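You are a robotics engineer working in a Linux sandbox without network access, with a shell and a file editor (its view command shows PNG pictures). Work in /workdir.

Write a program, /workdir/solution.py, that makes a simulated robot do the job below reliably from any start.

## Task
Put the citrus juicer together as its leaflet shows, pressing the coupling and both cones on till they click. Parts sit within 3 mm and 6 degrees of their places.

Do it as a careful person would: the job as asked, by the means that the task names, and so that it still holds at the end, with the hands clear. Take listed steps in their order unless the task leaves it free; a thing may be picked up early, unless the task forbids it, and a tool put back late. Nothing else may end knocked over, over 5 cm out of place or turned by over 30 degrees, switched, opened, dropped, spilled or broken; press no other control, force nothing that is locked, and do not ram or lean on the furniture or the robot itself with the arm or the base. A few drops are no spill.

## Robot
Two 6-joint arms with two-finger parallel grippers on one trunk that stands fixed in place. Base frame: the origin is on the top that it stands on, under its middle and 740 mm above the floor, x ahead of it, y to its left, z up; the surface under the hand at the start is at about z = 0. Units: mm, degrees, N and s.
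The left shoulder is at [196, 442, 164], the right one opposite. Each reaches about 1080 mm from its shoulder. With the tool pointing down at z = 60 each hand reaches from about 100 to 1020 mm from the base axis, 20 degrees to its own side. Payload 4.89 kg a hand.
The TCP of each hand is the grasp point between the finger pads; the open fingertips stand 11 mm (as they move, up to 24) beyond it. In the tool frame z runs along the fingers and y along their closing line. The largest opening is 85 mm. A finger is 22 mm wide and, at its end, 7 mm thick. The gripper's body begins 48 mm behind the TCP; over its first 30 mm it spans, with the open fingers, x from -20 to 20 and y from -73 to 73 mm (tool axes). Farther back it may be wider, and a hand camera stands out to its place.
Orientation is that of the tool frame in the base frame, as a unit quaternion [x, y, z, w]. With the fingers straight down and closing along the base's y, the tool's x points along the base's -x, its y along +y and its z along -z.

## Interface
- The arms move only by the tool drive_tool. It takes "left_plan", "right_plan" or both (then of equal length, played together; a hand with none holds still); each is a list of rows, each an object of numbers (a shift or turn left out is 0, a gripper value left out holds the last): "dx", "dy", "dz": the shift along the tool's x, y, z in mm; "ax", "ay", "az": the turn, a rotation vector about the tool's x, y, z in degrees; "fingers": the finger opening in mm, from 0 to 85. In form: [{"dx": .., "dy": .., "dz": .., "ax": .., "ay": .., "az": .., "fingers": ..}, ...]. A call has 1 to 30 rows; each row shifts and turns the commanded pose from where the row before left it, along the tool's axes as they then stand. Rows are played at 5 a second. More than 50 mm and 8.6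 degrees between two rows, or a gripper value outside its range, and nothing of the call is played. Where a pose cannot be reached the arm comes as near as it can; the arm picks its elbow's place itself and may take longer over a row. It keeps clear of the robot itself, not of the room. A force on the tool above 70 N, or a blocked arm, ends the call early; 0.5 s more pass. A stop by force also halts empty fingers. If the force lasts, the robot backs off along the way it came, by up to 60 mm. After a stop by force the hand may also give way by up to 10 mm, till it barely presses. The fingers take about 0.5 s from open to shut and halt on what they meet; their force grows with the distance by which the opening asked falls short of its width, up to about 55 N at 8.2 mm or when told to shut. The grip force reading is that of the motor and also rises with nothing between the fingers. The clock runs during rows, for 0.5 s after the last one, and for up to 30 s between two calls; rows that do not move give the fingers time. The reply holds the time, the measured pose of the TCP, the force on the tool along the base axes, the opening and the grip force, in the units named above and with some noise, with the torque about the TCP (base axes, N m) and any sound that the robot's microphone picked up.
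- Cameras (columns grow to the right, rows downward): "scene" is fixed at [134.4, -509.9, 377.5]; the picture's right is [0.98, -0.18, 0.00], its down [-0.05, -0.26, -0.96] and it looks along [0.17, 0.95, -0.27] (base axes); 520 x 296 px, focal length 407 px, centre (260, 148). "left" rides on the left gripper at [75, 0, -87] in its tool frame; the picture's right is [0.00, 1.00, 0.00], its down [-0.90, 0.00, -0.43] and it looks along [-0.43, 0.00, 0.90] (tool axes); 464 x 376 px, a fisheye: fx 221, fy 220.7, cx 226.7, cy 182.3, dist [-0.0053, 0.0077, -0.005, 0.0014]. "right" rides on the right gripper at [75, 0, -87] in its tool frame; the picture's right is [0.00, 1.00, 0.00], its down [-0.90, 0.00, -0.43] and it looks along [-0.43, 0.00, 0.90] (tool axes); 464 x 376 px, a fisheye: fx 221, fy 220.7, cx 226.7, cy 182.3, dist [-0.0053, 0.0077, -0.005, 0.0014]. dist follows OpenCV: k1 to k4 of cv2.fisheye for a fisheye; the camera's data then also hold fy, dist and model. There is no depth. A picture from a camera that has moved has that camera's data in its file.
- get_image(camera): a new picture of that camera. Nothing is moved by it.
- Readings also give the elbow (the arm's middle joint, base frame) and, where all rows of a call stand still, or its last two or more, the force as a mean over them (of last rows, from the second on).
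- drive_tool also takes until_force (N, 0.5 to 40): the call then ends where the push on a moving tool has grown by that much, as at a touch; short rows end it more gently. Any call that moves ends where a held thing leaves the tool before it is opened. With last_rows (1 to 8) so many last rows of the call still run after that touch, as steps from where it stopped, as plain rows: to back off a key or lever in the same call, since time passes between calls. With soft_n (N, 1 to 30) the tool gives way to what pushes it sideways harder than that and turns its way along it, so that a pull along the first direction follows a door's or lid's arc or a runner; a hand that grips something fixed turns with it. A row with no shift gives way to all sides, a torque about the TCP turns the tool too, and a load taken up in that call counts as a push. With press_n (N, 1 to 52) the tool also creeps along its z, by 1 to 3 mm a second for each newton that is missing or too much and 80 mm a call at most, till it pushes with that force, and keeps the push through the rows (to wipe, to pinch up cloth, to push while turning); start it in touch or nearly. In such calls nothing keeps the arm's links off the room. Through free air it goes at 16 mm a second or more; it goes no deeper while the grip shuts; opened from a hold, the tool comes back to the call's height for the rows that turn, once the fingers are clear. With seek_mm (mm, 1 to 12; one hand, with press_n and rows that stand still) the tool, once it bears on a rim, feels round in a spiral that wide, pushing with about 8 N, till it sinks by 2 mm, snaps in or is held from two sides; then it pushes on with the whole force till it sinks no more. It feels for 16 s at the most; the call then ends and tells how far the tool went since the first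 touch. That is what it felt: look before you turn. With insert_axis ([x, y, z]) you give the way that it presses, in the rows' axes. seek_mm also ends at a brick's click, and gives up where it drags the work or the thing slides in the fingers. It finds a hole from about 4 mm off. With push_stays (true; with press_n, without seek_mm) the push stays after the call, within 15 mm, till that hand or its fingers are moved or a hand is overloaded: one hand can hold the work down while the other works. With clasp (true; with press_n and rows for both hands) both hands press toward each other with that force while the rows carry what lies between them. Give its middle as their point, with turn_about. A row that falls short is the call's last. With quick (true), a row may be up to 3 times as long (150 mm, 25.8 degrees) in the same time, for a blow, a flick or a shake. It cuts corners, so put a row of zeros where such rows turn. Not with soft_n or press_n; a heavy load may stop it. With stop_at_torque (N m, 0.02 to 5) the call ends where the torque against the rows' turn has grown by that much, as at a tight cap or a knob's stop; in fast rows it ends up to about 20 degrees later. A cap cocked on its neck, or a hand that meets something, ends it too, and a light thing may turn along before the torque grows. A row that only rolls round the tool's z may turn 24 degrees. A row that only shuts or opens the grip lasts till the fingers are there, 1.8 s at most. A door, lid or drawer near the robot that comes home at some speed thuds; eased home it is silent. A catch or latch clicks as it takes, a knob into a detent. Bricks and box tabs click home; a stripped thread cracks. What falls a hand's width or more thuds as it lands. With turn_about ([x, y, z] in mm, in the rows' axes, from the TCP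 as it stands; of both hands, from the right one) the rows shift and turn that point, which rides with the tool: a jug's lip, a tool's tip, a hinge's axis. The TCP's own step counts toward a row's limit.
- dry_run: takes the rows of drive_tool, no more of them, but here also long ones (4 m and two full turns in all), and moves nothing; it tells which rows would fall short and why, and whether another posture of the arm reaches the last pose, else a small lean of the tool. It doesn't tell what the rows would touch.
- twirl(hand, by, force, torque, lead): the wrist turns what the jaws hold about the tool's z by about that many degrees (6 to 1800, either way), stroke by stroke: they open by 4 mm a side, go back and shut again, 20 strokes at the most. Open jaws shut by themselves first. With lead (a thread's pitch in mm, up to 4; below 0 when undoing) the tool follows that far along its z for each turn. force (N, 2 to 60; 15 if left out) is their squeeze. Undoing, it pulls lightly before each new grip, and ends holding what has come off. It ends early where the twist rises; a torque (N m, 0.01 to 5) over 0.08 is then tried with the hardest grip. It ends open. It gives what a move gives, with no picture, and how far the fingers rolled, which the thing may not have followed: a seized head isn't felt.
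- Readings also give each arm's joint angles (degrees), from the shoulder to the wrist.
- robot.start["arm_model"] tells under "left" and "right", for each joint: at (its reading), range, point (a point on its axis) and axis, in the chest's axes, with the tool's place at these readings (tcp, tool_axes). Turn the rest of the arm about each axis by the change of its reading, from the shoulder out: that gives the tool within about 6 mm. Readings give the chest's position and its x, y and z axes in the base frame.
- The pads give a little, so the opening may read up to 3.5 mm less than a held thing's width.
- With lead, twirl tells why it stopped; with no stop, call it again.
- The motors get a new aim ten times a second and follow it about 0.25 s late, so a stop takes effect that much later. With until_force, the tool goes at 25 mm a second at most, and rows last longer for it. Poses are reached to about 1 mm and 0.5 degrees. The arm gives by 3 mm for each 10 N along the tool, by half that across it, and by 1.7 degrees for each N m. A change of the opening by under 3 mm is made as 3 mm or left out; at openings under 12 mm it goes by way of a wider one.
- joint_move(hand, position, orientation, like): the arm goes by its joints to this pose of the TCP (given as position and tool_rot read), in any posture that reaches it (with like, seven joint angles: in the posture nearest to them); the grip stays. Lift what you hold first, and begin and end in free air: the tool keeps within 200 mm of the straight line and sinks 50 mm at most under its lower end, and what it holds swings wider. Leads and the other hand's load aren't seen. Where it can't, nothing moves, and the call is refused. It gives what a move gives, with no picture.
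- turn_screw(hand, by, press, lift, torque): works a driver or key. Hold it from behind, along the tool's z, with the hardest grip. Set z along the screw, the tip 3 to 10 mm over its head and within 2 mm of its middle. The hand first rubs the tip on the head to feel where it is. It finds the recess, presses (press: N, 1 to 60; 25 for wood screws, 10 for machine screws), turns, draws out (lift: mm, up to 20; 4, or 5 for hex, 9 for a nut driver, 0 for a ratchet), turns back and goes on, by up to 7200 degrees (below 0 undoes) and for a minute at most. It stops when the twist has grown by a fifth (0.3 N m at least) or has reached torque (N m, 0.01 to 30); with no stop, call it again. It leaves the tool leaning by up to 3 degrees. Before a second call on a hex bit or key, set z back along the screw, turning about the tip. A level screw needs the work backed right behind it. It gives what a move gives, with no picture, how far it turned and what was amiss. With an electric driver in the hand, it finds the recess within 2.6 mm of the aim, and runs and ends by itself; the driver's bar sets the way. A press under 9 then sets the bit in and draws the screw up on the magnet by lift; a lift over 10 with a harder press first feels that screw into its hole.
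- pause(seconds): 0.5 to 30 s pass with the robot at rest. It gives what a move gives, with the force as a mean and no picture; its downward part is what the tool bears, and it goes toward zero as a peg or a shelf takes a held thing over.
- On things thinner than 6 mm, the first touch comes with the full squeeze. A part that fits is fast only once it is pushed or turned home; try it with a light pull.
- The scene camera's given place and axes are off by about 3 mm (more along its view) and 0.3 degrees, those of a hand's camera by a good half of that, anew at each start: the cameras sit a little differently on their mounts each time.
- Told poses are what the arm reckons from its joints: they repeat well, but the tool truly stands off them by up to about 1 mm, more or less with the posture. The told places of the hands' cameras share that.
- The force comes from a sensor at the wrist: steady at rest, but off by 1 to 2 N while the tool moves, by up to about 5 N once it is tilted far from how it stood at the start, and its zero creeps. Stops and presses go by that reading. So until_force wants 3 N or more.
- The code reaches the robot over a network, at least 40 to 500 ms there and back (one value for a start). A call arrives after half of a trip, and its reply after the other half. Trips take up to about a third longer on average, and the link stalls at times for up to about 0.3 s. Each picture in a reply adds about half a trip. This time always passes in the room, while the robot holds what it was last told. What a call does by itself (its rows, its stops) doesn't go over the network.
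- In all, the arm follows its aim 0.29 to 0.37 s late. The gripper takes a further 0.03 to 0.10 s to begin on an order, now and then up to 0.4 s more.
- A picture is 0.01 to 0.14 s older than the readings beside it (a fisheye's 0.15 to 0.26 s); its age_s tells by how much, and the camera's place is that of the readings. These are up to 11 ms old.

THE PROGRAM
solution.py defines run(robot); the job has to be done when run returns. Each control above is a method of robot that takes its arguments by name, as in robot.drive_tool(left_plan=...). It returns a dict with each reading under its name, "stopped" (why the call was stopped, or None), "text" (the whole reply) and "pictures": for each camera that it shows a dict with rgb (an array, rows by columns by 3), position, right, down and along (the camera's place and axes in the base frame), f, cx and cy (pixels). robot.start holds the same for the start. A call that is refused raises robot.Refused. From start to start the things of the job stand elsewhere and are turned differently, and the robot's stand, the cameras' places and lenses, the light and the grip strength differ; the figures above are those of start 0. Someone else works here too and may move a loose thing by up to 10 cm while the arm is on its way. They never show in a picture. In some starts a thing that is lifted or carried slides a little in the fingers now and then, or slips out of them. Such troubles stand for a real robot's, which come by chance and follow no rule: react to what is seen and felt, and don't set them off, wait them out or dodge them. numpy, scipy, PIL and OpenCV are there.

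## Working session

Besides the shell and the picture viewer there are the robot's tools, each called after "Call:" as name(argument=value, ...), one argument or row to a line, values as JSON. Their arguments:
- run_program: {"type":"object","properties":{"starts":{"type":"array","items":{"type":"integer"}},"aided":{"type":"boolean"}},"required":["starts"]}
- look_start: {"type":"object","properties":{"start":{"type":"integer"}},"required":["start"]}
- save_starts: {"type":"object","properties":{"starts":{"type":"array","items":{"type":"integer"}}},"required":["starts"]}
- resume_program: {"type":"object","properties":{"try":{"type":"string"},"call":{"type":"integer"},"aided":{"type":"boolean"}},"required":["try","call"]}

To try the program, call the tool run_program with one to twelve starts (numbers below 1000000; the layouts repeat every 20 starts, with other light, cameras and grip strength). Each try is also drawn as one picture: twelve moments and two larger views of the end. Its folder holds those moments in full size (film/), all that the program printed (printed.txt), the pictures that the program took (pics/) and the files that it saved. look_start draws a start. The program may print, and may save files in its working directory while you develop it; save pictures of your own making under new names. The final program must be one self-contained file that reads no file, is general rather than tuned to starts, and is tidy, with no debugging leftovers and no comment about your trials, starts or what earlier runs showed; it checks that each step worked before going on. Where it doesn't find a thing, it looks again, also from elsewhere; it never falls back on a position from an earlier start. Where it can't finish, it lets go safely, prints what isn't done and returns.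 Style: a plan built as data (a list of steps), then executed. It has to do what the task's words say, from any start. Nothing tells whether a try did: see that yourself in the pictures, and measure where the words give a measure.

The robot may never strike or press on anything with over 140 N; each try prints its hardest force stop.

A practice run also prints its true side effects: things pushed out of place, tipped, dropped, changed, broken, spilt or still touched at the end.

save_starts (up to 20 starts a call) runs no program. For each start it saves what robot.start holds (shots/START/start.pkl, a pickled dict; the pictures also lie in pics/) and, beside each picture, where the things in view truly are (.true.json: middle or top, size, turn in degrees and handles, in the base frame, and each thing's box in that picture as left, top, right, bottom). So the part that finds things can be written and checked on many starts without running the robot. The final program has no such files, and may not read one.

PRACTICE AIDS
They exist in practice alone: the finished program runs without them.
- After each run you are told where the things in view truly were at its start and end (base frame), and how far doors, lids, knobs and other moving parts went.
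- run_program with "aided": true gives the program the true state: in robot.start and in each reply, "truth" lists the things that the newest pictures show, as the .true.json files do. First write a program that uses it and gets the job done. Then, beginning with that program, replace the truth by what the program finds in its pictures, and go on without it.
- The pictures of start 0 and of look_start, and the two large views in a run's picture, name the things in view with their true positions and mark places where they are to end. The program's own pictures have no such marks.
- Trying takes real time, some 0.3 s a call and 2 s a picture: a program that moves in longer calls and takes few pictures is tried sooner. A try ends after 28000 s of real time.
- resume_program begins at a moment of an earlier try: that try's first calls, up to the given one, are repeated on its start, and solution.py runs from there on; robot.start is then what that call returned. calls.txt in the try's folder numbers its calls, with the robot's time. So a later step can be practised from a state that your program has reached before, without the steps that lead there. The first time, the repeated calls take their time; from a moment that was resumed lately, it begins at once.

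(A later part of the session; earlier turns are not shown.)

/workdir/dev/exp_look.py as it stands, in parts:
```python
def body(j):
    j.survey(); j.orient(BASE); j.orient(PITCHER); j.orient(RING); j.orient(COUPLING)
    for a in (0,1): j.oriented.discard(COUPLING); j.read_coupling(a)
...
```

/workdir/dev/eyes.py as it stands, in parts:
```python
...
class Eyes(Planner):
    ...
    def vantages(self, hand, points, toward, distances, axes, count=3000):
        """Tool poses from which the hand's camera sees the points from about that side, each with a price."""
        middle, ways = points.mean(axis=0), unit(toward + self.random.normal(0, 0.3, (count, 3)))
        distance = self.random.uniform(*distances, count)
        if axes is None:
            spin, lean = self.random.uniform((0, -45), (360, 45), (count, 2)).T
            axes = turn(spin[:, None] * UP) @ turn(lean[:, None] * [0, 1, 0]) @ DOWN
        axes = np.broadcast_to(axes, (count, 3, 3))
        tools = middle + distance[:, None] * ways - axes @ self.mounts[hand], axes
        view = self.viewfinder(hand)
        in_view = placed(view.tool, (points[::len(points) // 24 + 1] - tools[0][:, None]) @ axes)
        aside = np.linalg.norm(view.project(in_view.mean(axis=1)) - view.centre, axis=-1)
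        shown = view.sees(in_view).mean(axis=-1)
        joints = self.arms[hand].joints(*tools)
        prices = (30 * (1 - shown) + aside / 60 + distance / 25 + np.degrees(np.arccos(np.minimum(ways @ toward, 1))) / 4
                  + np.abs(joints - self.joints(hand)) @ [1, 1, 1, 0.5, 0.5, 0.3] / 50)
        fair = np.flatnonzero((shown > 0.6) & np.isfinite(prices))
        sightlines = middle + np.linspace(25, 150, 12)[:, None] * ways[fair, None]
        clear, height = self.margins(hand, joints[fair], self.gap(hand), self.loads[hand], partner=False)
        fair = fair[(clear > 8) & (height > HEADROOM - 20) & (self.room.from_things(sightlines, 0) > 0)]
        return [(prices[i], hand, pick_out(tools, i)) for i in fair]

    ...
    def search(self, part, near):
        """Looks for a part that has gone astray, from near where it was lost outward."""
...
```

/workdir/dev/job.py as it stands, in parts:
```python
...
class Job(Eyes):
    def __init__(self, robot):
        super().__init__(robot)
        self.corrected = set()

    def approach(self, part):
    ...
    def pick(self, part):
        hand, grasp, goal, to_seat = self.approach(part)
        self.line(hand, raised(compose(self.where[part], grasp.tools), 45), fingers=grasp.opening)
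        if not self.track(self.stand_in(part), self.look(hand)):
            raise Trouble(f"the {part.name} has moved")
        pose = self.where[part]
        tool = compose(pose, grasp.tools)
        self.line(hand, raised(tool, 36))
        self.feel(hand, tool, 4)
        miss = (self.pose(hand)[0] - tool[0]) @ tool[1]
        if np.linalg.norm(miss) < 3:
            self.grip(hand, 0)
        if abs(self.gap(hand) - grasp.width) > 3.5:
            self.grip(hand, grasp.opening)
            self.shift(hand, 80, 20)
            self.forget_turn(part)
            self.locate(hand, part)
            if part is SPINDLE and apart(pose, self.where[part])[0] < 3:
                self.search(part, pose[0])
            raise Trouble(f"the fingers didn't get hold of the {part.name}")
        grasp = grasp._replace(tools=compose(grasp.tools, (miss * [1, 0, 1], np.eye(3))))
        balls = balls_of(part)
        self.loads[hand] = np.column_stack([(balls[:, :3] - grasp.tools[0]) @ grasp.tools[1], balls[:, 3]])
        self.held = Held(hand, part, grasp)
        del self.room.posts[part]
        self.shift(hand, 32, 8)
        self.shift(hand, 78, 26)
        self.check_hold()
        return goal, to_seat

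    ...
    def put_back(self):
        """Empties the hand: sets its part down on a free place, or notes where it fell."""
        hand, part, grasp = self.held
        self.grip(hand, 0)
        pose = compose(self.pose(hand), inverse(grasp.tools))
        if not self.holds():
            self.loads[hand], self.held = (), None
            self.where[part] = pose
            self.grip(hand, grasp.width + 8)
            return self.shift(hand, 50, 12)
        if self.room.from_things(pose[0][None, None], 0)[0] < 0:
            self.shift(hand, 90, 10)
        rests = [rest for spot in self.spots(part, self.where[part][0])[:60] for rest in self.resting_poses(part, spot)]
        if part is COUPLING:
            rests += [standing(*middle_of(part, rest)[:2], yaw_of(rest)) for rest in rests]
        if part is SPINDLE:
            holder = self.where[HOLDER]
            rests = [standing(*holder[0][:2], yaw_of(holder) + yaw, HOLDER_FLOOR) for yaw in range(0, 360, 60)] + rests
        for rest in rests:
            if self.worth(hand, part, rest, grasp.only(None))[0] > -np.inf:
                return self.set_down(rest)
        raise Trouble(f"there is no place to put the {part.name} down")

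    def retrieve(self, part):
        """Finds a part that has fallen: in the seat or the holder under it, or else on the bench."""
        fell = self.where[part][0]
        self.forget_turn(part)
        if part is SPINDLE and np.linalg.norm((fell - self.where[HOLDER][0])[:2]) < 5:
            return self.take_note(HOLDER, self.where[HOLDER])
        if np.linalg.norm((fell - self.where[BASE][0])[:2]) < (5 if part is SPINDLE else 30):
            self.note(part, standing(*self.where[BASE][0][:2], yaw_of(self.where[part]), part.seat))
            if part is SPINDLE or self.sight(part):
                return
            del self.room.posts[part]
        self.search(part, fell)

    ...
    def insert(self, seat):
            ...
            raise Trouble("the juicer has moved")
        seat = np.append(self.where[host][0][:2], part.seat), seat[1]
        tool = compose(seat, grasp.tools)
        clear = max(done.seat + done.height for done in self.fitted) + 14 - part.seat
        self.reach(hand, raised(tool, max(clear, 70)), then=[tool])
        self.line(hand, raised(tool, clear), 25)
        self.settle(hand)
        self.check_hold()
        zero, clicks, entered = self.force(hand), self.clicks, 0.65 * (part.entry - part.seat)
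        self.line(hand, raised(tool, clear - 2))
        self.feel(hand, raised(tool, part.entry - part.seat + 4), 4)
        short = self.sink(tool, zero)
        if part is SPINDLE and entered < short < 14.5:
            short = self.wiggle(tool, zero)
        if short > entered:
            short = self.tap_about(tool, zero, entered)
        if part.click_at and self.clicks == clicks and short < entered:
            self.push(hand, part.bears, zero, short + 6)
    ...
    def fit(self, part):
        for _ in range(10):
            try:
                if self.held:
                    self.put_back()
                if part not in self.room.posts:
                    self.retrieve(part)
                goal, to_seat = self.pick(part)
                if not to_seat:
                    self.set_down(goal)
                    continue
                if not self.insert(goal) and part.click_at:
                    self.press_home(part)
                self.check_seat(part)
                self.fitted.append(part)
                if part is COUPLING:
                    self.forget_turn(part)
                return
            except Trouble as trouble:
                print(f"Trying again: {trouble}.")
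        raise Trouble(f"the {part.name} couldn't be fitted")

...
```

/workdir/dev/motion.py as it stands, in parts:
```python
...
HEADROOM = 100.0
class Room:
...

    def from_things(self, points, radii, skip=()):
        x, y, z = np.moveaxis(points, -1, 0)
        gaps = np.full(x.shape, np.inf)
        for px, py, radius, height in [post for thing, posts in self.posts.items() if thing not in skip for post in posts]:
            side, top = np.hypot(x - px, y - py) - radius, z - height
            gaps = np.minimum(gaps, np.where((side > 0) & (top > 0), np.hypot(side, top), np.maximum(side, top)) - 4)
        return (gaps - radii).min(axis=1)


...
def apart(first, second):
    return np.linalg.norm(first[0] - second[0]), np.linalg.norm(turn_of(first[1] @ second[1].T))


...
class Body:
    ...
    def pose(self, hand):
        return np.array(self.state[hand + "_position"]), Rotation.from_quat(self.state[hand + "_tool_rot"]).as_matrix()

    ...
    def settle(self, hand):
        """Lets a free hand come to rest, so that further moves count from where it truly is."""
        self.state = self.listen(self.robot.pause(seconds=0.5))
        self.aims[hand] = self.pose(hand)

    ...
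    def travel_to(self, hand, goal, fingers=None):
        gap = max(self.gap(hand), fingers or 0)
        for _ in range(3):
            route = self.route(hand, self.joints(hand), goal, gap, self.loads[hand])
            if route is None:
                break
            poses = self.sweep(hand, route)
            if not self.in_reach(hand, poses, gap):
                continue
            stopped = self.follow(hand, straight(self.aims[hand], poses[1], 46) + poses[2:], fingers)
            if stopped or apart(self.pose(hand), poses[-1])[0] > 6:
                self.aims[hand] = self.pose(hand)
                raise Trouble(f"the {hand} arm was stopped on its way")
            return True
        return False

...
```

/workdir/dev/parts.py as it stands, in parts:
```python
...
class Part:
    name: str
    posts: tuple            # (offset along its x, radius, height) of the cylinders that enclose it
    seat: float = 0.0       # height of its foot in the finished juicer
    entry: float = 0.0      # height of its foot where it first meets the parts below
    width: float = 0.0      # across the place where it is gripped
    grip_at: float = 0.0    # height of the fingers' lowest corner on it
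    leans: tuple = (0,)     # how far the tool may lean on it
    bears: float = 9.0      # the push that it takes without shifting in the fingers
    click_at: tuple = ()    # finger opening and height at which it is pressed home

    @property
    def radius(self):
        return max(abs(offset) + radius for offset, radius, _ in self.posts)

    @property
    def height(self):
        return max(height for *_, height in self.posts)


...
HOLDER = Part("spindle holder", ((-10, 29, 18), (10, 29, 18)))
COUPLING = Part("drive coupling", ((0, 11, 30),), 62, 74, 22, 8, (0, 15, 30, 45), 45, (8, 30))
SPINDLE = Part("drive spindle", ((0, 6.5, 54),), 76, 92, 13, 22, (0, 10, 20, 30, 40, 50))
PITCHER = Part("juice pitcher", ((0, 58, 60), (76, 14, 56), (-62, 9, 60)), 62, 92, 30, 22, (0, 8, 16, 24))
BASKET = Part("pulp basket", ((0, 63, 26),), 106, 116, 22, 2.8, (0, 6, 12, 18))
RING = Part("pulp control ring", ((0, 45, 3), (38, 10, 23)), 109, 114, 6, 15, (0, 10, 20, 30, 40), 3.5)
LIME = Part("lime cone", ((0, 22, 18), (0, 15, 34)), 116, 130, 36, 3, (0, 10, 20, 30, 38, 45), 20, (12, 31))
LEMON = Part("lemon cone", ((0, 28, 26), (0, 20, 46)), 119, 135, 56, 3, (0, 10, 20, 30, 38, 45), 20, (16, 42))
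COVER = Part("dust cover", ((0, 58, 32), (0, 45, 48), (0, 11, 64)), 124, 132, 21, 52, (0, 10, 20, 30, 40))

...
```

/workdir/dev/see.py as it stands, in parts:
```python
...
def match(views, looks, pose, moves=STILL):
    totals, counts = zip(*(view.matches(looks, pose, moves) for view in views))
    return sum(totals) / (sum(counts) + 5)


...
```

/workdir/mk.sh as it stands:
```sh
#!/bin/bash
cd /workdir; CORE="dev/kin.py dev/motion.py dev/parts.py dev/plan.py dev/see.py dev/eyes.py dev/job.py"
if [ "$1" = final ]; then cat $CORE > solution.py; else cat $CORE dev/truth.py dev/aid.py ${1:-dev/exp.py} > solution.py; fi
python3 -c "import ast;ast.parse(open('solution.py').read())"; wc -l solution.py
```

```bash
cd /workdir; cat > dev/lg.py <<'E'
import sys,re,glob
run=int(sys.argv[1]); t0=float(sys.argv[3]) if len(sys.argv)>3 else 0; t1=float(sys.argv[4]) if len(sys.argv)>4 else 1e9
dots='.' in sys.argv[5:]
for s in sys.argv[2].split(','):
    print('=====',s); last=None; t=0
    for l in open(glob.glob(f'/workdir/runs/{run:03d}_start{s}/log.txt')[0]):
        l=l.rstrip(); m=re.match(r' *(\d+) +(.*)',l); body=m.group(2) if m else l
        if m: t=int(m.group(1))
        if not t0<=t<=t1: continue
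        if body.startswith(('look ','orient ','calibrate')) or (body.startswith('. [') and not dots): continue
        if body.startswith('find') and t<45 and 'True' in body: continue
        if body==last: continue
        last=body
        for a,b in (('drive ',''),('juice ',''),('pulp control ',''),('pulp ',''),('motor ',''),('spindle holder','holder'),('dust ',''),(' cone',''),('np.float64',''),(' tilt 0',''),('True','T'),('False','F')): body=body.replace(a,b)
        print(t,re.sub(r'\[ ','[',re.sub(r' +',' ',body))[:170])
E
for s in 1 2 3; do python3 dev/lg.py 23 $s | awk '/check_seat pitcher/{print; exit} {print}'; done
```

```text
===== 1
22 survey wall 551.0 leaflet ((543.0), (98.0))
22 fit coupling
22 pick coupling
38 read_coupling [0.71, 0.32, 0.57] T at [165. 206.6 11. ] yaw -89 lying ERR [-1. 0.6 0. ] yaw -1 tilt 91
38 choose left seat lean 45 w 22
38 NOROUTE right [71. 54. 48. 66. 107. 158.] [15. -12. 67. 55. 90. 0.] [[16.0, 52.0], [79.0, 568.0]] other [15.3 -11.7 66.6 54.5 90.3 0. ]
38 NOROUTE right [71. 54. 48. 66. 107. 158.] [15. 0. 55. 55. 90. 0.] [[16.0, 52.0], [79.0, 577.0]] other [15.3 -11.7 66.6 54.5 90.3 0. ]
38 NOROUTE right [71. 54. 48. 66. 107. 158.] [30. -12. 67. 55. 90. 0.] [[16.0, 52.0], [79.0, 568.0]] other [15.3 -11.7 66.6 54.5 90.3 0. ]
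59 track coupling T 0.77 at [166.1 206.2 11. ] yaw -89 lying ERR [0.1 0.2 0. ] yaw -1 tilt 91
59 choose left seat lean 45 w 22
62 track coupling T 0.72 at [166.3 206.1 11. ] yaw -88 lying ERR [0.3 0.1 0. ] yaw -0 tilt 91
68 grip l 0 -> 22.0 [166.8 190.4 26. ] [-1.6 0.4 1. ]
71 insert coupling
77 track base T 0.71 at [408. 129.8 37. ] yaw 0 ERR [0. 0.8 0. ] yaw -104
85 push
91 sink short 8.1
91 tap_about
108 push
114 sink short 8.0
122 push
128 sink short 8.4
136 push
141 sink short 7.9
147 push
152 sink short 7.9
160 push
166 sink short 8.3
172 push
177 sink short 7.6
177 push
187 heard snap
191 grip l 30 -> 30.8 [403.7 143.7 93.3] [-0.2 -0.3 -0.4]
192 check_seat coupling
199 track coupling T 0.72 at [408.4 128.4 77. ] yaw 106 ERR [0.4 -0.6 0. ] yaw 0 tilt 2
199 fit spindle
199 pick spindle
202 read_coupling [0.72, 0.49, 0.34] T at [408.4 128.4 77. ] yaw 106 ERR [0.4 -0.6 0. ] yaw 0 tilt 2
202 choose right seat lean 0 w 13
208 NOROUTE right [30. 0. 55. 55. 90. 0.] [62. 25. 91. 115. 90. 29.] [[17.0, 61.0], [577.0, 145.0]] other [29.6 0. 54.9 55. 89.6 -0.5]
218 track holder T 0.75 at [244.5 198.2 9. ] yaw 108 ERR [0.5 -0.8 0. ] yaw -180
218 choose right seat lean 0 w 13
221 track holder T 0.72 at [244.3 198.5 9. ] yaw 108 ERR [0.3 -0.5 0. ] yaw -180
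227 grip r 0 -> 12.7 [244.5 198.6 49.7] [0. -0.2 0.4]
230 insert spindle
233 track base T 0.68 at [409.6 127.8 37. ] yaw 0 ERR [1.6 -1.2 0. ] yaw -104
244 sink short 0.6
245 grip r 21 -> 21.1 [409.5 128.5 122.1] [0.1 0.1 0.1]
247 check_seat spindle
254 track base T 0.56 at [408.1 129.3 37. ] yaw 106 ERR [0.1 0.3 0. ] yaw 2
254 fit pitcher
254 pick pitcher
258 track base T 0.45 at [408.1 129.3 37. ] yaw 104 ERR [0.1 0.3 0. ] yaw 0
258 choose left seat lean 0 w 30
268 track pitcher T 0.5 at [433.3 290.3 30. ] yaw 2 ERR [-0.3 0.5 0. ] yaw 1
268 choose left seat lean 0 w 30
271 track pitcher T 0.51 at [433.6 290.3 30. ] yaw 2 ERR [0. 0.5 0. ] yaw 1
277 grip l 0 -> 30.0 [433.4 290.1 45.4] [-0.1 0. 0.8]
280 insert pitcher
286 track base T 0.58 at [407.5 128.5 37. ] yaw 104 ERR [-0.5 -0.5 0. ] yaw 0
300 sink short 0.1
301 grip l 38 -> 37.9 [407.6 128.6 107.6] [-0.4 0.9 0.4]
303 check_seat pitcher
===== 2
21 survey wall 551.0 leaflet ((540.0), (98.0))
21 fit coupling
21 pick coupling
31 read_coupling [0.79, 0.33, 0.59] T at [136.3 -72.7 11. ] yaw -156 lying ERR [-0.7 -1.7 0. ] yaw -1 tilt 91
31 choose right stage [185. -60. 11.] lean 0 w 22
46 track coupling T 0.76 at [137.9 -71.7 11. ] yaw -155 lying ERR [0.9 -0.7 0. ] yaw 0 tilt 91
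46 choose right stage [185. -60. 11.] lean 0 w 22
51 track coupling T 0.75 at [137.6 -71.5 11. ] yaw -156 lying ERR [0.6 -0.5 0. ] yaw -1 tilt 91
57 grip r 0 -> 21.6 [137. -72. 25.] [0.4 0.2 0.4]
60 set_down coupling
60 heard thud
60 STOPPED stopped in row 24 (right hand): the held thing left the tool; the commanded pose is now the measured one
60 Trying again: the right arm was stopped on its way.
66 put_back coupling
68 grip r 0 -> 0.0 [201. -59. 134.9] [-0.1 0.4 -0.8]
69 grip r 30 -> 30.0 [201. -59. 134.9] [0. 0.3 -0.4]
71 retrieve coupling
71 search coupling
75 find coupling T at [197.6 -61. 11. ] yaw -2 lying ERR [0.6 -0. 0. ] yaw -88 tilt 90
75 pick coupling
79 read_coupling [0.76, 0.31, 0.61] T at [197.6 -61. 11. ] yaw 178 lying ERR [0.6 -0. 0. ] yaw 92 tilt 90
79 choose right seat lean 31 w 22
84 track coupling T 0.77 at [197.8 -61.2 11. ] yaw 178 lying ERR [0.8 -0.2 0. ] yaw 92 tilt 90
84 choose right seat lean 31 w 22
87 track coupling T 0.75 at [197.6 -61.2 11. ] yaw 178 lying ERR [0.6 -0.2 0. ] yaw 92 tilt 90
93 grip r 0 -> 22.0 [186.6 -60.6 27.7] [-0.3 1.2 1.4]
96 insert coupling
96 inspect NO VANTAGE
96 search base
96 inspect NO VANTAGE
109 find base T at [395.7 47. 37. ] yaw 0 ERR [0.7 1. 0. ] yaw 57
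126 push
129 sink short 11.6
129 tap_about
133 push
141 sink short 4.8
141 push
148 heard snap
153 grip r 30 -> 30.0 [406.9 33.6 88.8] [0. -1.2 -0.1]
154 check_seat coupling
160 track coupling T 0.72 at [395.4 45.7 77. ] yaw -47 ERR [0.4 -0.3 0. ] yaw -179 tilt 1
160 fit spindle
160 pick spindle
164 read_coupling [0.74, 0.6, 0.37] T at [395.4 45.7 77. ] yaw -48 ERR [0.4 -0.3 0. ] yaw 180 tilt 1
164 choose left seat lean 0 w 13
174 track holder T 0.72 at [240.1 240.8 9. ] yaw 81 ERR [-0.9 0.8 0. ] yaw -179
174 choose left seat lean 0 w 13
177 track holder T 0.69 at [240.4 240.9 9. ] yaw 80 ERR [-0.6 0.9 0. ] yaw -180
183 grip l 0 -> 12.7 [240.8 240.6 49.6] [0. -0.4 0.5]
186 insert spindle
190 track base T 0.64 at [394.3 45.8 37. ] yaw -116 ERR [-0.7 -0.2 0. ] yaw -59
201 sink short 0.6
202 grip l 21 -> 21.1 [394.9 46.2 122.1] [0.1 -0.6 0.5]
204 check_seat spindle
210 track base T 0.64 at [394.7 46.6 37. ] yaw -110 ERR [-0.3 0.6 0. ] yaw -53
210 fit pitcher
210 pick pitcher
220 track base T 0.42 at [394.7 46.6 37. ] yaw -58 ERR [-0.3 0.6 0. ] yaw -1
225 track base F 0.15 at [394.7 46.6 37. ] yaw -58 ERR [-0.3 0.6 0. ] yaw -1
237 track base T 0.6 at [395.1 46.3 37. ] yaw -58 ERR [0.1 0.3 0. ] yaw -1
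245 track base T 0.31 at [395.1 46.3 37. ] yaw -56 ERR [0.1 0.3 0. ] yaw 1
245 choose right seat lean 0 w 30
256 track pitcher T 0.5 at [426. 255.3 30. ] yaw 26 ERR [0.4 -1.4 0. ] yaw -1
256 choose right seat lean 0 w 30
259 track pitcher T 0.48 at [426. 255.6 30. ] yaw 26 ERR [0.4 -1.1 0. ] yaw -1
265 grip r 0 -> 30.0 [425.9 255.3 45.9] [0.6 0.1 0. ]
268 insert pitcher
273 track base T 0.55 at [393.8 44.7 37. ] yaw -56 ERR [-1.2 -1.3 0. ] yaw 1
284 push
289 sink short 29.6
289 tap_about
311 sink short -0.3
312 grip r 38 -> 38.8 [395.1 45. 107.6] [-0.1 -0.3 0.3]
314 check_seat pitcher
===== 3
38 survey wall 848.0 leaflet ((552.0), (377.0))
38 fit coupling
38 pick coupling
47 read_coupling [0.76, 0.61, 0.4] T at [340.7 301.3 11. ] yaw 34 lying ERR [-2.3 -2.7 0. ] yaw 1 tilt 91
47 choose left seat lean 45 w 22
56 track coupling T 0.77 at [342.9 302.6 11. ] yaw 34 lying ERR [-0.1 -1.4 0. ] yaw 1 tilt 91
56 choose left seat lean 45 w 22
59 track coupling T 0.72 at [343.1 303.8 11. ] yaw 33 lying ERR [0.1 -0.2 0. ] yaw 0 tilt 91
65 grip l 0 -> 22.1 [356.7 311.7 26.2] [-0.6 0.9 1.2]
68 insert coupling
75 track base T 0.65 at [215.6 354.1 37. ] yaw 0 ERR [0.6 -0.9 -0. ] yaw -177
84 push
90 sink short 6.0
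90 push
98 heard snap
102 grip l 30 -> 30.4 [212.8 338.7 93.8] [-0.1 -2.5 0.2]
104 check_seat coupling
110 track coupling T 0.73 at [215. 354.3 77. ] yaw -101 ERR [-0. -0.7 0. ] yaw -1 tilt 1
110 fit spindle
110 pick spindle
113 read_coupling [0.72, 0.53, 0.3] T at [215. 354.3 77. ] yaw -100 ERR [-0. -0.7 0. ] yaw 0 tilt 1
113 choose left seat lean 30 w 13
117 track holder T 0.77 at [198. 485. 9.] yaw 63 ERR [-0. -1. 0.] yaw -180
117 choose left seat lean 30 w 13
120 track holder T 0.77 at [198. 485. 9.] yaw 63 ERR [-0. -1. 0.] yaw -180
127 grip l 0 -> 12.8 [203.9 484.7 52.2] [0.2 0. 1.3]
130 insert spindle
134 track base T 0.7 at [214.3 354.1 37. ] yaw 148 ERR [-0.7 -0.9 -0. ] yaw -29
145 sink short 0.7
146 grip l 21 -> 21.2 [220.6 354.6 124.8] [0.3 0.6 0.8]
148 check_seat spindle
153 track base T 0.59 at [214. 355.7 37. ] yaw 148 ERR [-1. 0.7 -0. ] yaw -29
153 fit pitcher
153 pick pitcher
158 NOROUTE right [0. 0. 54. 55. 90. 0.] [68. 67. 22. 91. 86. 111.] [[52.0, 11.0], [577.0, 95.0]] other [0.1 0.2 54.8 55.1 89.9 -0.3]
170 track base T 0.54 at [214. 355.7 37. ] yaw 176 ERR [-1. 0.7 -0. ] yaw -1
170 choose left seat lean 24 w 30
184 track pitcher T 0.56 at [426.8 676.5 30. ] yaw -78 ERR [-0.4 -0.7 0. ] yaw 1
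184 choose left seat lean 24 w 30
188 track pitcher T 0.5 at [426.6 676.5 30. ] yaw -78 ERR [-0.6 -0.7 0. ] yaw 1
194 grip l 0 -> 30.0 [431. 677.7 47.1] [-0.4 0.7 1.7]
197 insert pitcher
203 track base T 0.67 at [214.8 356.2 37. ] yaw 176 ERR [-0.2 1.2 -0. ] yaw -1
214 push
218 sink short 30.8
218 tap_about
231 push
235 sink short 30.2
257 sink short 0.5
259 grip l 38 -> 38.0 [215.8 350.8 109.3] [0.1 -1.4 1. ]
261 check_seat pitcherException ignored on flushing sys.stdout:
BrokenPipeError: [Errno 32] Broken pipe
```

```bash
cd /workdir; awk -F'[ \t]+' 'NR>0' runs/023_start0/calls.txt | grep -n "" | sed -n '1,3p'; grep -n " 12[4-9]\.\| 13[0-9]\.\| 14[01]\." runs/023_start0/calls.txt | cut -c1-260
```

```text
1:1 0.9 s drive_tool
2:2 2.0 s drive_tool
3:3 2.2 s dry_run
97:97 124.0 s get_image
98:98 124.4 s dry_run
99:99 127.8 s drive_tool
100:100 129.4 s dry_run
101:101 132.1 s drive_tool
102:102 132.3 s dry_run
103:103 138.8 s drive_tool
104:104 139.0 s dry_run
105:105 140.2 s drive_tool
106:106 141.4 s pause
107:107 141.5 s get_image
```

```bash
cd /workdir; for s in 1 3; do python3 dev/lg.py 23 $s 255 | grep -v "NO VANT\|find pitcher F\|search\|retrieve" | head -42; done 2>/dev/null; sed -n 103,104p runs/023_start0/calls.txt; ls runs/023_start0; tail -3 runs/023_start0/printed.txt
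```

```text
===== 1
258 track base T 0.45 at [408.1 129.3 37. ] yaw 104 ERR [0.1 0.3 0. ] yaw 0
258 choose left seat lean 0 w 30
268 track pitcher T 0.5 at [433.3 290.3 30. ] yaw 2 ERR [-0.3 0.5 0. ] yaw 1
268 choose left seat lean 0 w 30
271 track pitcher T 0.51 at [433.6 290.3 30. ] yaw 2 ERR [0. 0.5 0. ] yaw 1
277 grip l 0 -> 30.0 [433.4 290.1 45.4] [-0.1 0. 0.8]
280 insert pitcher
286 track base T 0.58 at [407.5 128.5 37. ] yaw 104 ERR [-0.5 -0.5 0. ] yaw 0
300 sink short 0.1
301 grip l 38 -> 37.9 [407.6 128.6 107.6] [-0.4 0.9 0.4]
303 check_seat pitcher
303 Trying again: the pitcher isn't in its seat.
380 Trying again: the pitcher isn't to be seen.
437 NOROUTE left [75. 0. 55. 55. 90. 0.] [57. 59. 28. 82. 94. -39.] [[52.0, 53.0], [564.0, 153.0]] other [30. -12.1 67. 55.1 90. 0. ]
437 make_room NO ROOM
437 NOROUTE left [75. 0. 55. 55. 90. 0.] [48. 59. 28. 78. 84. 37.] [[52.0, 65.0], [564.0, 147.0]] other [30. -12.1 67. 55.1 90. 0. ]
437 make_room NO ROOM
443 OUT OF REACH
459 Trying again: the pitcher isn't to be seen.
459 NOROUTE left [67. 48. 47. 88. 92. -15.] [-15. -12. 67. 55. 90. 0.] [[34.0, 6.0], [155.0, 556.0]] other [15. -11.9 66.8 54.9 90. -0.2]
459 NOROUTE left [67. 48. 47. 88. 92. -15.] [0. -12. 67. 55. 90. 0.] [[34.0, 52.0], [155.0, 556.0]] other [15. -11.9 66.8 54.9 90. -0.2]
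459 NOROUTE left [67. 48. 47. 88. 92. -15.] [30. -12. 67. 55. 90. 0.] [[34.0, 36.0], [155.0, 556.0]] other [15. -11.9 66.8 54.9 90. -0.2]
459 NOROUTE left [67. 48. 47. 88. 92. -15.] [45. -12. 67. 55. 90. 0.] [[34.0, 15.0], [155.0, 556.0]] other [15. -11.9 66.8 54.9 90. -0.2]
459 make_room NO ROOM
459 NOROUTE left [67. 48. 47. 88. 92. -15.] [-15. -12. 67. 55. 90. 0.] [[34.0, 6.0], [155.0, 556.0]] other [15. -11.9 66.8 54.9 90. -0.2]
550 Trying again: the pitcher isn't to be seen.
621 Trying again: the pitcher isn't to be seen.
621 NOROUTE left [68. 46. 50. 89. 93. -21.] [-15. -12. 67. 55. 90. 0.] [[25.0, 6.0], [156.0, 556.0]] other [14.8 -12.7 67.6 55.2 89.9 0. ]
621 NOROUTE left [68. 46. 50. 89. 93. -21.] [0. -12. 67. 55. 90. 0.] [[25.0, 52.0], [156.0, 556.0]] other [14.8 -12.7 67.6 55.2 89.9 0. ]
707 Trying again: the pitcher isn't to be seen.
707 NOROUTE left [63. 46. 52. 88. 86. 24.] [-15. -12. 67. 55. 90. 0.] [[59.0, 6.0], [150.0, 556.0]] other [15.2 0.1 54.6 54.7 90.1 0.2]
707 NOROUTE left [63. 46. 52. 88. 86. 24.] [0. -12. 67. 55. 90. 0.] [[59.0, 52.0], [150.0, 556.0]] other [15.2 0.1 54.6 54.7 90.1 0.2]
707 NOROUTE left [63. 46. 52. 88. 86. 24.] [30. -12. 67. 55. 90. 0.] [[59.0, 36.0], [150.0, 556.0]] other [15.2 0.1 54.6 54.7 90.1 0.2]
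707 NOROUTE left [63. 46. 52. 88. 86. 24.] [15. -12. 67. 55. 90. 0.] [[59.0, 52.0], [150.0, 556.0]] other [15.2 0.1 54.6 54.7 90.1 0.2]
707 make_room NO ROOM
766 NOROUTE right [52. 59. 27. 86. 89. 100.] [75. -12. 67. 55. 90. 0.] [[93.0, 49.0], [158.0, 555.0]] other [29.9 -12.1 67.1 55.1 89.9 -0.2]
800 Trying again: the pitcher isn't to be seen.
843 NOROUTE right [70. 33. 73. 110. 97. 57.] [75. -12. 67. 55. 90. 0.] [[15.0, 49.0], [178.0, 555.0]] other [45.2 -12.2 67.5 55.5 90. 0.1]
870 Trying again: the pitcher isn't to be seen.
951 Trying again: the pitcher isn't to be seen.
1017 Trying again: the pitcher isn't to be seen.
===== 3
257 sink short 0.5
259 grip l 38 -> 38.0 [215.8 350.8 109.3] [0.1 -1.4 1. ]
261 check_seat pitcher
261 Trying again: the pitcher isn't in its seat.
261 STOPPED stopped in row 5 (left hand): the arm was blocked (upper arm on something outside); the commanded pose is now the measured one
261 Trying again: the left arm was stopped on its way.
313 NOROUTE left [15. -12. 67. 55. 90. 0.] [-102. -24. 137. 108. 81. 60.] [[52.0, 35.0], [555.0, 146.0]] other [0.2 -0.1 55.1 55.2 89.9 0.3]
313 NOROUTE left [15. -12. 67. 55. 90. 0.] [-101. -31. 138. 104. 78. 78.] [[52.0, 31.0], [555.0, 167.0]] other [0.2 -0.1 55.1 55.2 89.9 0.3]
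313 NOROUTE left [15. -12. 67. 55. 90. 0.] [-106. -35. 142. 104. 81. 70.] [[52.0, 44.0], [555.0, 146.0]] other [0.2 -0.1 55.1 55.2 89.9 0.3]
313 NOROUTE left [15. -12. 67. 55. 90. 0.] [-101. -44. 143. 105. 80. 122.] [[52.0, 32.0], [555.0, 176.0]] other [0.2 -0.1 55.1 55.2 89.9 0.3]
344 Trying again: the pitcher isn't to be seen.
392 NOROUTE left [34. -7. 125. 115. 80. 75.] [-108. -35. 143. 105. 80. 74.] [[84.0, 46.0], [151.0, 144.0]] other [0.2 0.4 54.3 54.7 90.1 0.2]
392 NOROUTE left [34. -7. 125. 115. 80. 75.] [-98. -24. 135. 107. 86. 47.] [[84.0, 26.0], [151.0, 158.0]] other [0.2 0.4 54.3 54.7 90.1 0.2]
392 NOROUTE left [34. -7. 125. 115. 80. 75.] [-93. -21. 131. 105. 82. 55.] [[84.0, 13.0], [151.0, 169.0]] other [0.2 0.4 54.3 54.7 90.1 0.2]
392 NOROUTE left [34. -7. 125. 115. 80. 75.] [-108. -42. 144. 101. 77. 84.] [[84.0, 45.0], [151.0, 154.0]] other [0.2 0.4 54.3 54.7 90.1 0.2]
427 Trying again: the pitcher isn't to be seen.
464 NOROUTE left [-33. 4. 108. 96. 92. -8.] [-93. -17. 132. 108. 85. 38.] [[30.0, 12.0], [179.0, 147.0]] other [54.7 22. 91.8 86.2 95. -9.8]
464 NOROUTE left [-33. 4. 108. 96. 92. -8.] [-93. -16. 127. 103. 85. 29.] [[30.0, 11.0], [179.0, 169.0]] other [54.7 22. 91.8 86.2 95. -9.8]
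477 NOROUTE left [-33. 4. 108. 96. 92. -8.] [-102. -38. 141. 104. 85. 103.] [[30.0, 34.0], [179.0, 166.0]] other [0.2 0. 54.9 55.2 90.1 0.4]
477 NOROUTE left [-33. 4. 108. 96. 92. -8.] [-110. -46. 147. 105. 77. 106.] [[30.0, 44.0], [179.0, 148.0]] other [0.2 0. 54.9 55.2 90.1 0.4]
498 Trying again: the pitcher isn't to be seen.
543 NOROUTE left [0. 0. 55. 55. 90. 0.] [-103. -24. 135. 102. 77. 58.] [[52.0, 38.0], [564.0, 161.0]] other [-0.2 0. 55. 54.9 89.6 -0.2]
543 NOROUTE left [0. 0. 55. 55. 90. 0.] [-91. -32. 137. 105. 91. 111.] [[52.0, 8.0], [564.0, 174.0]] other [-0.2 0. 55. 54.9 89.6 -0.2]
543 NOROUTE left [0. 0. 55. 55. 90. 0.] [-94. -22. 127. 100. 84. 57.] [[52.0, 16.0], [564.0, 206.0]] other [-0.2 0. 55. 54.9 89.6 -0.2]
543 NOROUTE left [0. 0. 55. 55. 90. 0.] [-92. -49. 146. 105. 87. 159.] [[52.0, 10.0], [564.0, 166.0]] other [-0.2 0. 55. 54.9 89.6 -0.2]
574 Trying again: the pitcher isn't to be seen.
602 NOROUTE left [-26. -10. 127. 117. 91. -89.] [-101. -18. 131. 100. 78. 43.] [[46.0, 20.0], [156.0, 157.0]] other [49.9 21.6 92.3 82.2 87.2 4.3]
602 NOROUTE left [-26. -10. 127. 117. 91. -89.] [-96. -19. 128. 104. 87. 29.] [[46.0, 19.0], [156.0, 183.0]] other [49.9 21.6 92.3 82.2 87.2 4.3]
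602 NOROUTE left [-26. -10. 127. 117. 91. -89.] [-99. -32. 139. 105. 81. 73.] [[46.0, 28.0], [156.0, 158.0]] other [49.9 21.6 92.3 82.2 87.2 4.3]
624 NOROUTE left [-26. -10. 127. 117. 91. -89.] [-96. -34. 139. 105. 89. 89.] [[46.0, 21.0], [156.0, 164.0]] other [-0.1 0.1 54.9 54.9 89.8 -0.2]
641 Trying again: the pitcher isn't to be seen.
693 NOROUTE left [-30. -1. 116. 112. 91. -25.] [-92. -41. 146. 114. 85. 150.] [[39.0, 10.0], [173.0, 155.0]] other [-0.1 0. 55.2 55.3 89.6 -0.5]
693 NOROUTE left [-30. -1. 116. 112. 91. -25.] [-96. -19. 125. 99. 84. 39.] [[39.0, 17.0], [173.0, 199.0]] other [-0.1 0. 55.2 55.3 89.6 -0.5]
693 NOROUTE left [-30. -1. 116. 112. 91. -25.] [-97. -17. 127. 99. 78. 48.] [[39.0, 11.0], [173.0, 183.0]] other [-0.1 0. 55.2 55.3 89.6 -0.5]
693 NOROUTE left [-30. -1. 116. 112. 91. -25.] [-92. -21. 126. 107. 91. 37.] [[39.0, 8.0], [173.0, 215.0]] other [-0.1 0. 55.2 55.3 89.6 -0.5]
723 Trying again: the pitcher isn't to be seen.
767 NOROUTE left [-32. -1. 114. 107. 93. -20.] [-99. -27. 134. 104. 85. 62.] [[33.0, 27.0], [172.0, 175.0]] other [0.6 0.8 54. 54.7 90.2 0.2]
767 NOROUTE left [-32. -1. 114. 107. 93. -20.] [-107. -31. 134. 98. 76. 67.] [[33.0, 45.0], [172.0, 185.0]] other [0.6 0.8 54. 54.7 90.2 0.2]
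767 NOROUTE left [-32. -1. 114. 107. 93. -20.] [-101. -24. 133. 106. 82. 70.] [[33.0, 32.0], [172.0, 175.0]] other [0.6 0.8 54. 54.7 90.2 0.2]
767 NOROUTE left [-32. -1. 114. 107. 93. -20.] [-94. -17. 127. 103. 89. 9.] [[33.0, 15.0], [172.0, 175.0]] other [0.6 0.8 54. 54.7 90.2 0.2]
795 find pitcher T at [256.7 398.6 30. ] yaw -78 ERR [0.9 3.8 -62. ] yaw -67
103 138.8 s drive_tool
104 139.0 s dry_run
calls.txt
film
film.png
log.txt
pics
printed.txt
shots.pkl
solution.py
```

```bash
cd /workdir; sed -n 76,175p dev/kin.py; grep -n "^ 2[56][0-9] " runs/023_start3/log.txt | tail -22 | cut -c1-200
```

```text
def lathe(*profile):
    return np.vstack([circle(radius, height, 48) for radius, height in profile])


def tip_reach(gap):
    return float(np.interp(gap, [0, 20, 40, 60, 85], [24.0, 24.0, 22.7, 18.9, 11.0]))


def hand_balls(gap):
    tip, half = tip_reach(gap), gap / 2
    balls = [(0, 0, -135, 42), (0, 0, -105, 40), (82, 0, -98, 26), (52, 0, -112, 16)]
    for s in (-1, 1):
        balls += [(0, s * 18, -74, 27), (0, s * (46 + 0.12 * gap), -68, 19), (0, s * (33 + 0.25 * gap), tip - 68, 17),
                  (0, s * (half + 14), tip - 48, 16), (0, s * (half + 5), tip - 28, 12),
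                  (6, s * (half + 3.5), tip - 7, 6), (-6, s * (half + 3.5), tip - 7, 6)]
    return np.array(balls, float)


class Arm:
    LATERAL, SHOULDER_OUT, ELBOW_OUT, UPPER, FORE, WRIST, TOOL = 134.0, 138.0, 7.0, 425.0, 392.0, 100.0, 242.0

    def __init__(self, hand, start):
        model = start["arm_model"][hand]
        self.side = 1.0 if hand == "left" else -1.0
        self.root = np.array(start["chest position"]) + model["point"][0]
        self.limits = np.delete(np.array(model["range"]), 2, axis=0)

    def frames(self, joints):
        q = np.radians(np.atleast_2d(joints))[:, :, None]
        heading = -self.side * q[:, 0]
        ahead = np.hstack([np.cos(heading), np.sin(heading), 0 * heading])
        inward = self.side * np.cross(ahead, UP)
        elbow = self.root + self.UPPER * (np.sin(q[:, 1]) * ahead + np.cos(q[:, 1]) * UP)
        fore = q[:, 1] + q[:, 2]
        wrist = elbow + self.FORE * (np.sin(fore) * ahead + np.cos(fore) * UP)
        pitch = fore - q[:, 3]
        out = np.cos(pitch) * ahead - np.sin(pitch) * UP
        z = -(np.cos(pitch) * UP + np.sin(pitch) * ahead) * np.sin(q[:, 4]) + inward * np.cos(q[:, 4])
        x = -out * np.cos(q[:, 5]) + self.side * np.cross(z, out) * np.sin(q[:, 5])
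        centre = wrist + self.LATERAL * inward + self.WRIST * out
        return inward, elbow, wrist, out, centre, np.stack([x, np.cross(z, x), z], axis=-1)

    def pose(self, joints):
        *_, centre, axes = self.frames(joints)
        return centre + self.TOOL * axes[..., 2], axes

    def joints(self, position, axes):
        axes = np.reshape(axes, (-1, 3, 3))
        z = axes[..., 2]
        centre = np.reshape(position, (-1, 3)) - self.TOOL * z - self.root
        with np.errstate(invalid="ignore"):
            heading = np.arctan2(centre[:, 1], centre[:, 0]) + self.side * np.arcsin(self.LATERAL / np.hypot(*centre[:, :2].T))
            ahead = np.stack([np.cos(heading), np.sin(heading), 0 * heading], axis=-1)
            inward = self.side * np.cross(ahead, UP)
            out = unit(self.side * np.cross(inward, z))
            wrist = centre - self.WRIST * out
            far, high = (wrist * ahead).sum(-1), wrist[:, 2]
            bend = np.arccos((far ** 2 + high ** 2 - self.UPPER ** 2 - self.FORE ** 2) / (2 * self.UPPER * self.FORE))
            lift = np.arctan2(far, high) - np.arctan2(self.FORE * np.sin(bend), self.UPPER + self.FORE * np.cos(bend))
            pitch = np.arctan2(-out[:, 2], (out * ahead).sum(-1))
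            x = axes[..., 0]
            roll = np.arctan2(self.side * (x * np.cross(z, out)).sum(-1), -(x * out).sum(-1))
            q = np.degrees(np.stack([-self.side * heading, lift, bend, lift + bend - pitch,
                                     np.arccos((z * inward).sum(-1)), roll], axis=-1))
        return q

    def links(self, joints):
        inward, elbow, wrist, out, centre, axes = self.frames(joints)
        root = self.root + 0 * inward
        z = axes[..., 2]
        return [(root - 140 * UP, root + 20 * UP, 62, 4),
                (root + 60 * inward, root + 158 * inward, 60, 3),
                (root + 138 * inward + 0.15 * (elbow - root), root + 138 * inward + 0.9 * (elbow - root), 52, 7),
                (elbow + 20 * inward, elbow + 147 * inward, 58, 4),
                (elbow + 7 * inward + 0.15 * (wrist - elbow), wrist + 7 * inward, 41, 9),
                (wrist - 13 * inward, wrist + 127 * inward, 42, 5),
                (centre - 110 * out, centre + 10 * out, 42, 4),
                (centre - 20 * z, centre + 80 * z, 42, 4)]

    def balls(self, joints, gap, load=()):
        groups = []
        for a, b, radius, count in self.links(joints):
            points = a[:, None] + np.linspace(0, 1, count)[:, None] * (b - a)[:, None]
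            groups.append((points, np.full(count, float(radius))))
        position, axes = self.pose(joints)
        local = np.vstack([hand_balls(gap), np.reshape(load, (-1, 4))])
        groups.append((position[:, None] + local[:, :3] @ axes.transpose(0, 2, 1), local[:, 3]))
        return groups


def between(first, second):
    (p, r), (q, s) = first, second
    square = (p ** 2).sum(-1)[:, :, None] + (q ** 2).sum(-1)[:, None, :] - 2 * p @ q.transpose(0, 2, 1)
    return (np.sqrt(np.maximum(square, 0)) - r[:, None] - s).min(axis=(1, 2))


def joined(groups):
    return np.concatenate([g[0] for g in groups], axis=1), np.concatenate([g[1] for g in groups])
134: 261    inspect  NO VANTAGE
135: 261    inspect  NO VANTAGE
136: 261    inspect  NO VANTAGE
138: 261   retrieve juice pitcher
139: 261    inspect  NO VANTAGE
140: 261    inspect  NO VANTAGE
141: 261    inspect  NO VANTAGE
142: 261    search juice pitcher
143: 261     inspect  NO VANTAGE
144: 261     inspect  NO VANTAGE
145: 261     inspect  NO VANTAGE
146: 261      STOPPED stopped in row 5 (left hand): the arm was blocked (upper arm on something outside); the commanded pose is now the measured one
148: 264   retrieve juice pitcher
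149: 264    inspect  NO VANTAGE
150: 264    inspect  NO VANTAGE
151: 264    inspect  NO VANTAGE
152: 264    search juice pitcher
153: 264     inspect  NO VANTAGE
154: 264     inspect  NO VANTAGE
155: 264     inspect  NO VANTAGE
156: 269      look 21 l [245. 507. 266.]
157: 269     find juice pitcher False at [214.8 356.2  92. ] yaw 176 ERR [-28.4 -29.1  -5. ] yaw 7 tilt 5
```

View /workdir/runs/023_start3/film.png

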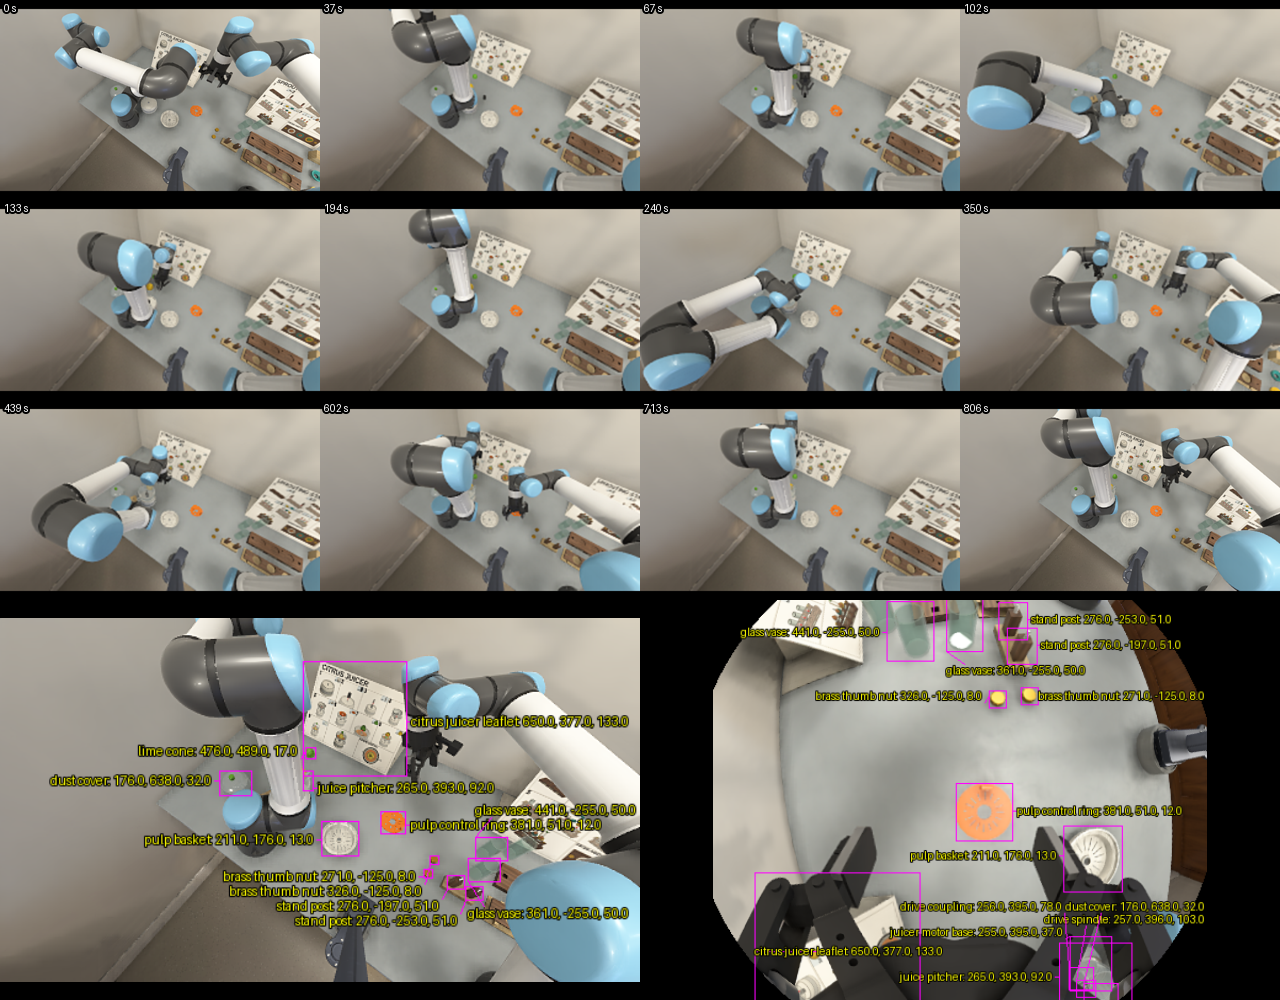

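```bash
cd /workdir; cat > dev/ed.py <<'E'
def sub(f,a,b,n=1):
    f='/workdir/dev/'+f; s=open(f).read(); assert s.count(a)==n,(f,a,s.count(a)); open(f,'w').write(s.replace(a,b))
E
python3 - <<'E'
exec(open('/workdir/dev/ed.py').read())
sub('eyes.py','''        fair = fair[(clear > 8) & (height > HEADROOM - 20) & (self.room.from_things(sightlines, 0) > 0)]
''','''        open_view = self.room.from_things(sightlines, 0, self.room.things_at(middle)) > 0
        fair = fair[(clear > 8) & (height > HEADROOM - 20) & open_view]
''')
sub('motion.py','''    def from_things(self''','''    def things_at(self, point):
        return [thing for thing, posts in self.posts.items() if any(math.dist(post[:2], point[:2]) < post[2] + 4 for post in posts)]

    def from_things(self''')
sub('motion.py','''            if stopped or apart(self.pose(hand), poses[-1])[0] > 6:
                self.aims[hand] = self.pose(hand)
                raise''','''            if stopped or apart(self.pose(hand), poses[-1])[0] > 4:
                self.settle(hand)
            if stopped or apart(self.pose(hand), poses[-1])[0] > 15:
                raise''')
sub('job.py','''        self.corrected = set()
''','''        self.lost, self.corrected = set(), set()
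''')
sub('job.py','''            self.where[part] = pose
''','''            self.where[part] = pose
            self.lost.add(part)
''')
sub('job.py','''            del self.room.posts[part]
        self.search(part, fell)''','''        self.search(part, fell)''')
sub('job.py','''            del self.room.posts[part]
        if view is None or''','''            self.lost.add(part)
        if view is None or''')
sub('job.py','''                if part not in self.room.posts:
                    self.retrieve(part)
''','''                if part in self.lost:
                    self.retrieve(part)
                    self.lost.remove(part)
''')
sub('job.py','''self.clicks, 0.65 * (part.entry - part.seat)
''','''self.clicks, part.entered
''')
sub('parts.py','''    width: float = 0.0 ''','''    entered: float = 0.0    # how far short of its seat it is at the most, once it has found its way in
    width: float = 0.0 ''')
for a,b in (('62, 74, 22','62, 74, 10, 22'),('76, 92, 13','76, 92, 9, 13'),('62, 92, 30','62, 92, 20, 30'),('106, 116, 22','106, 116, 6.5, 22'),('109, 114, 6','109, 114, 3.2, 6'),('116, 130, 36','116, 130, 10, 36'),('119, 135, 56','119, 135, 11, 56'),('124, 132, 21','124, 132, 5, 21')): sub('parts.py',a,b)
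E
./mk.sh
```

```text
1554 solution.py
```

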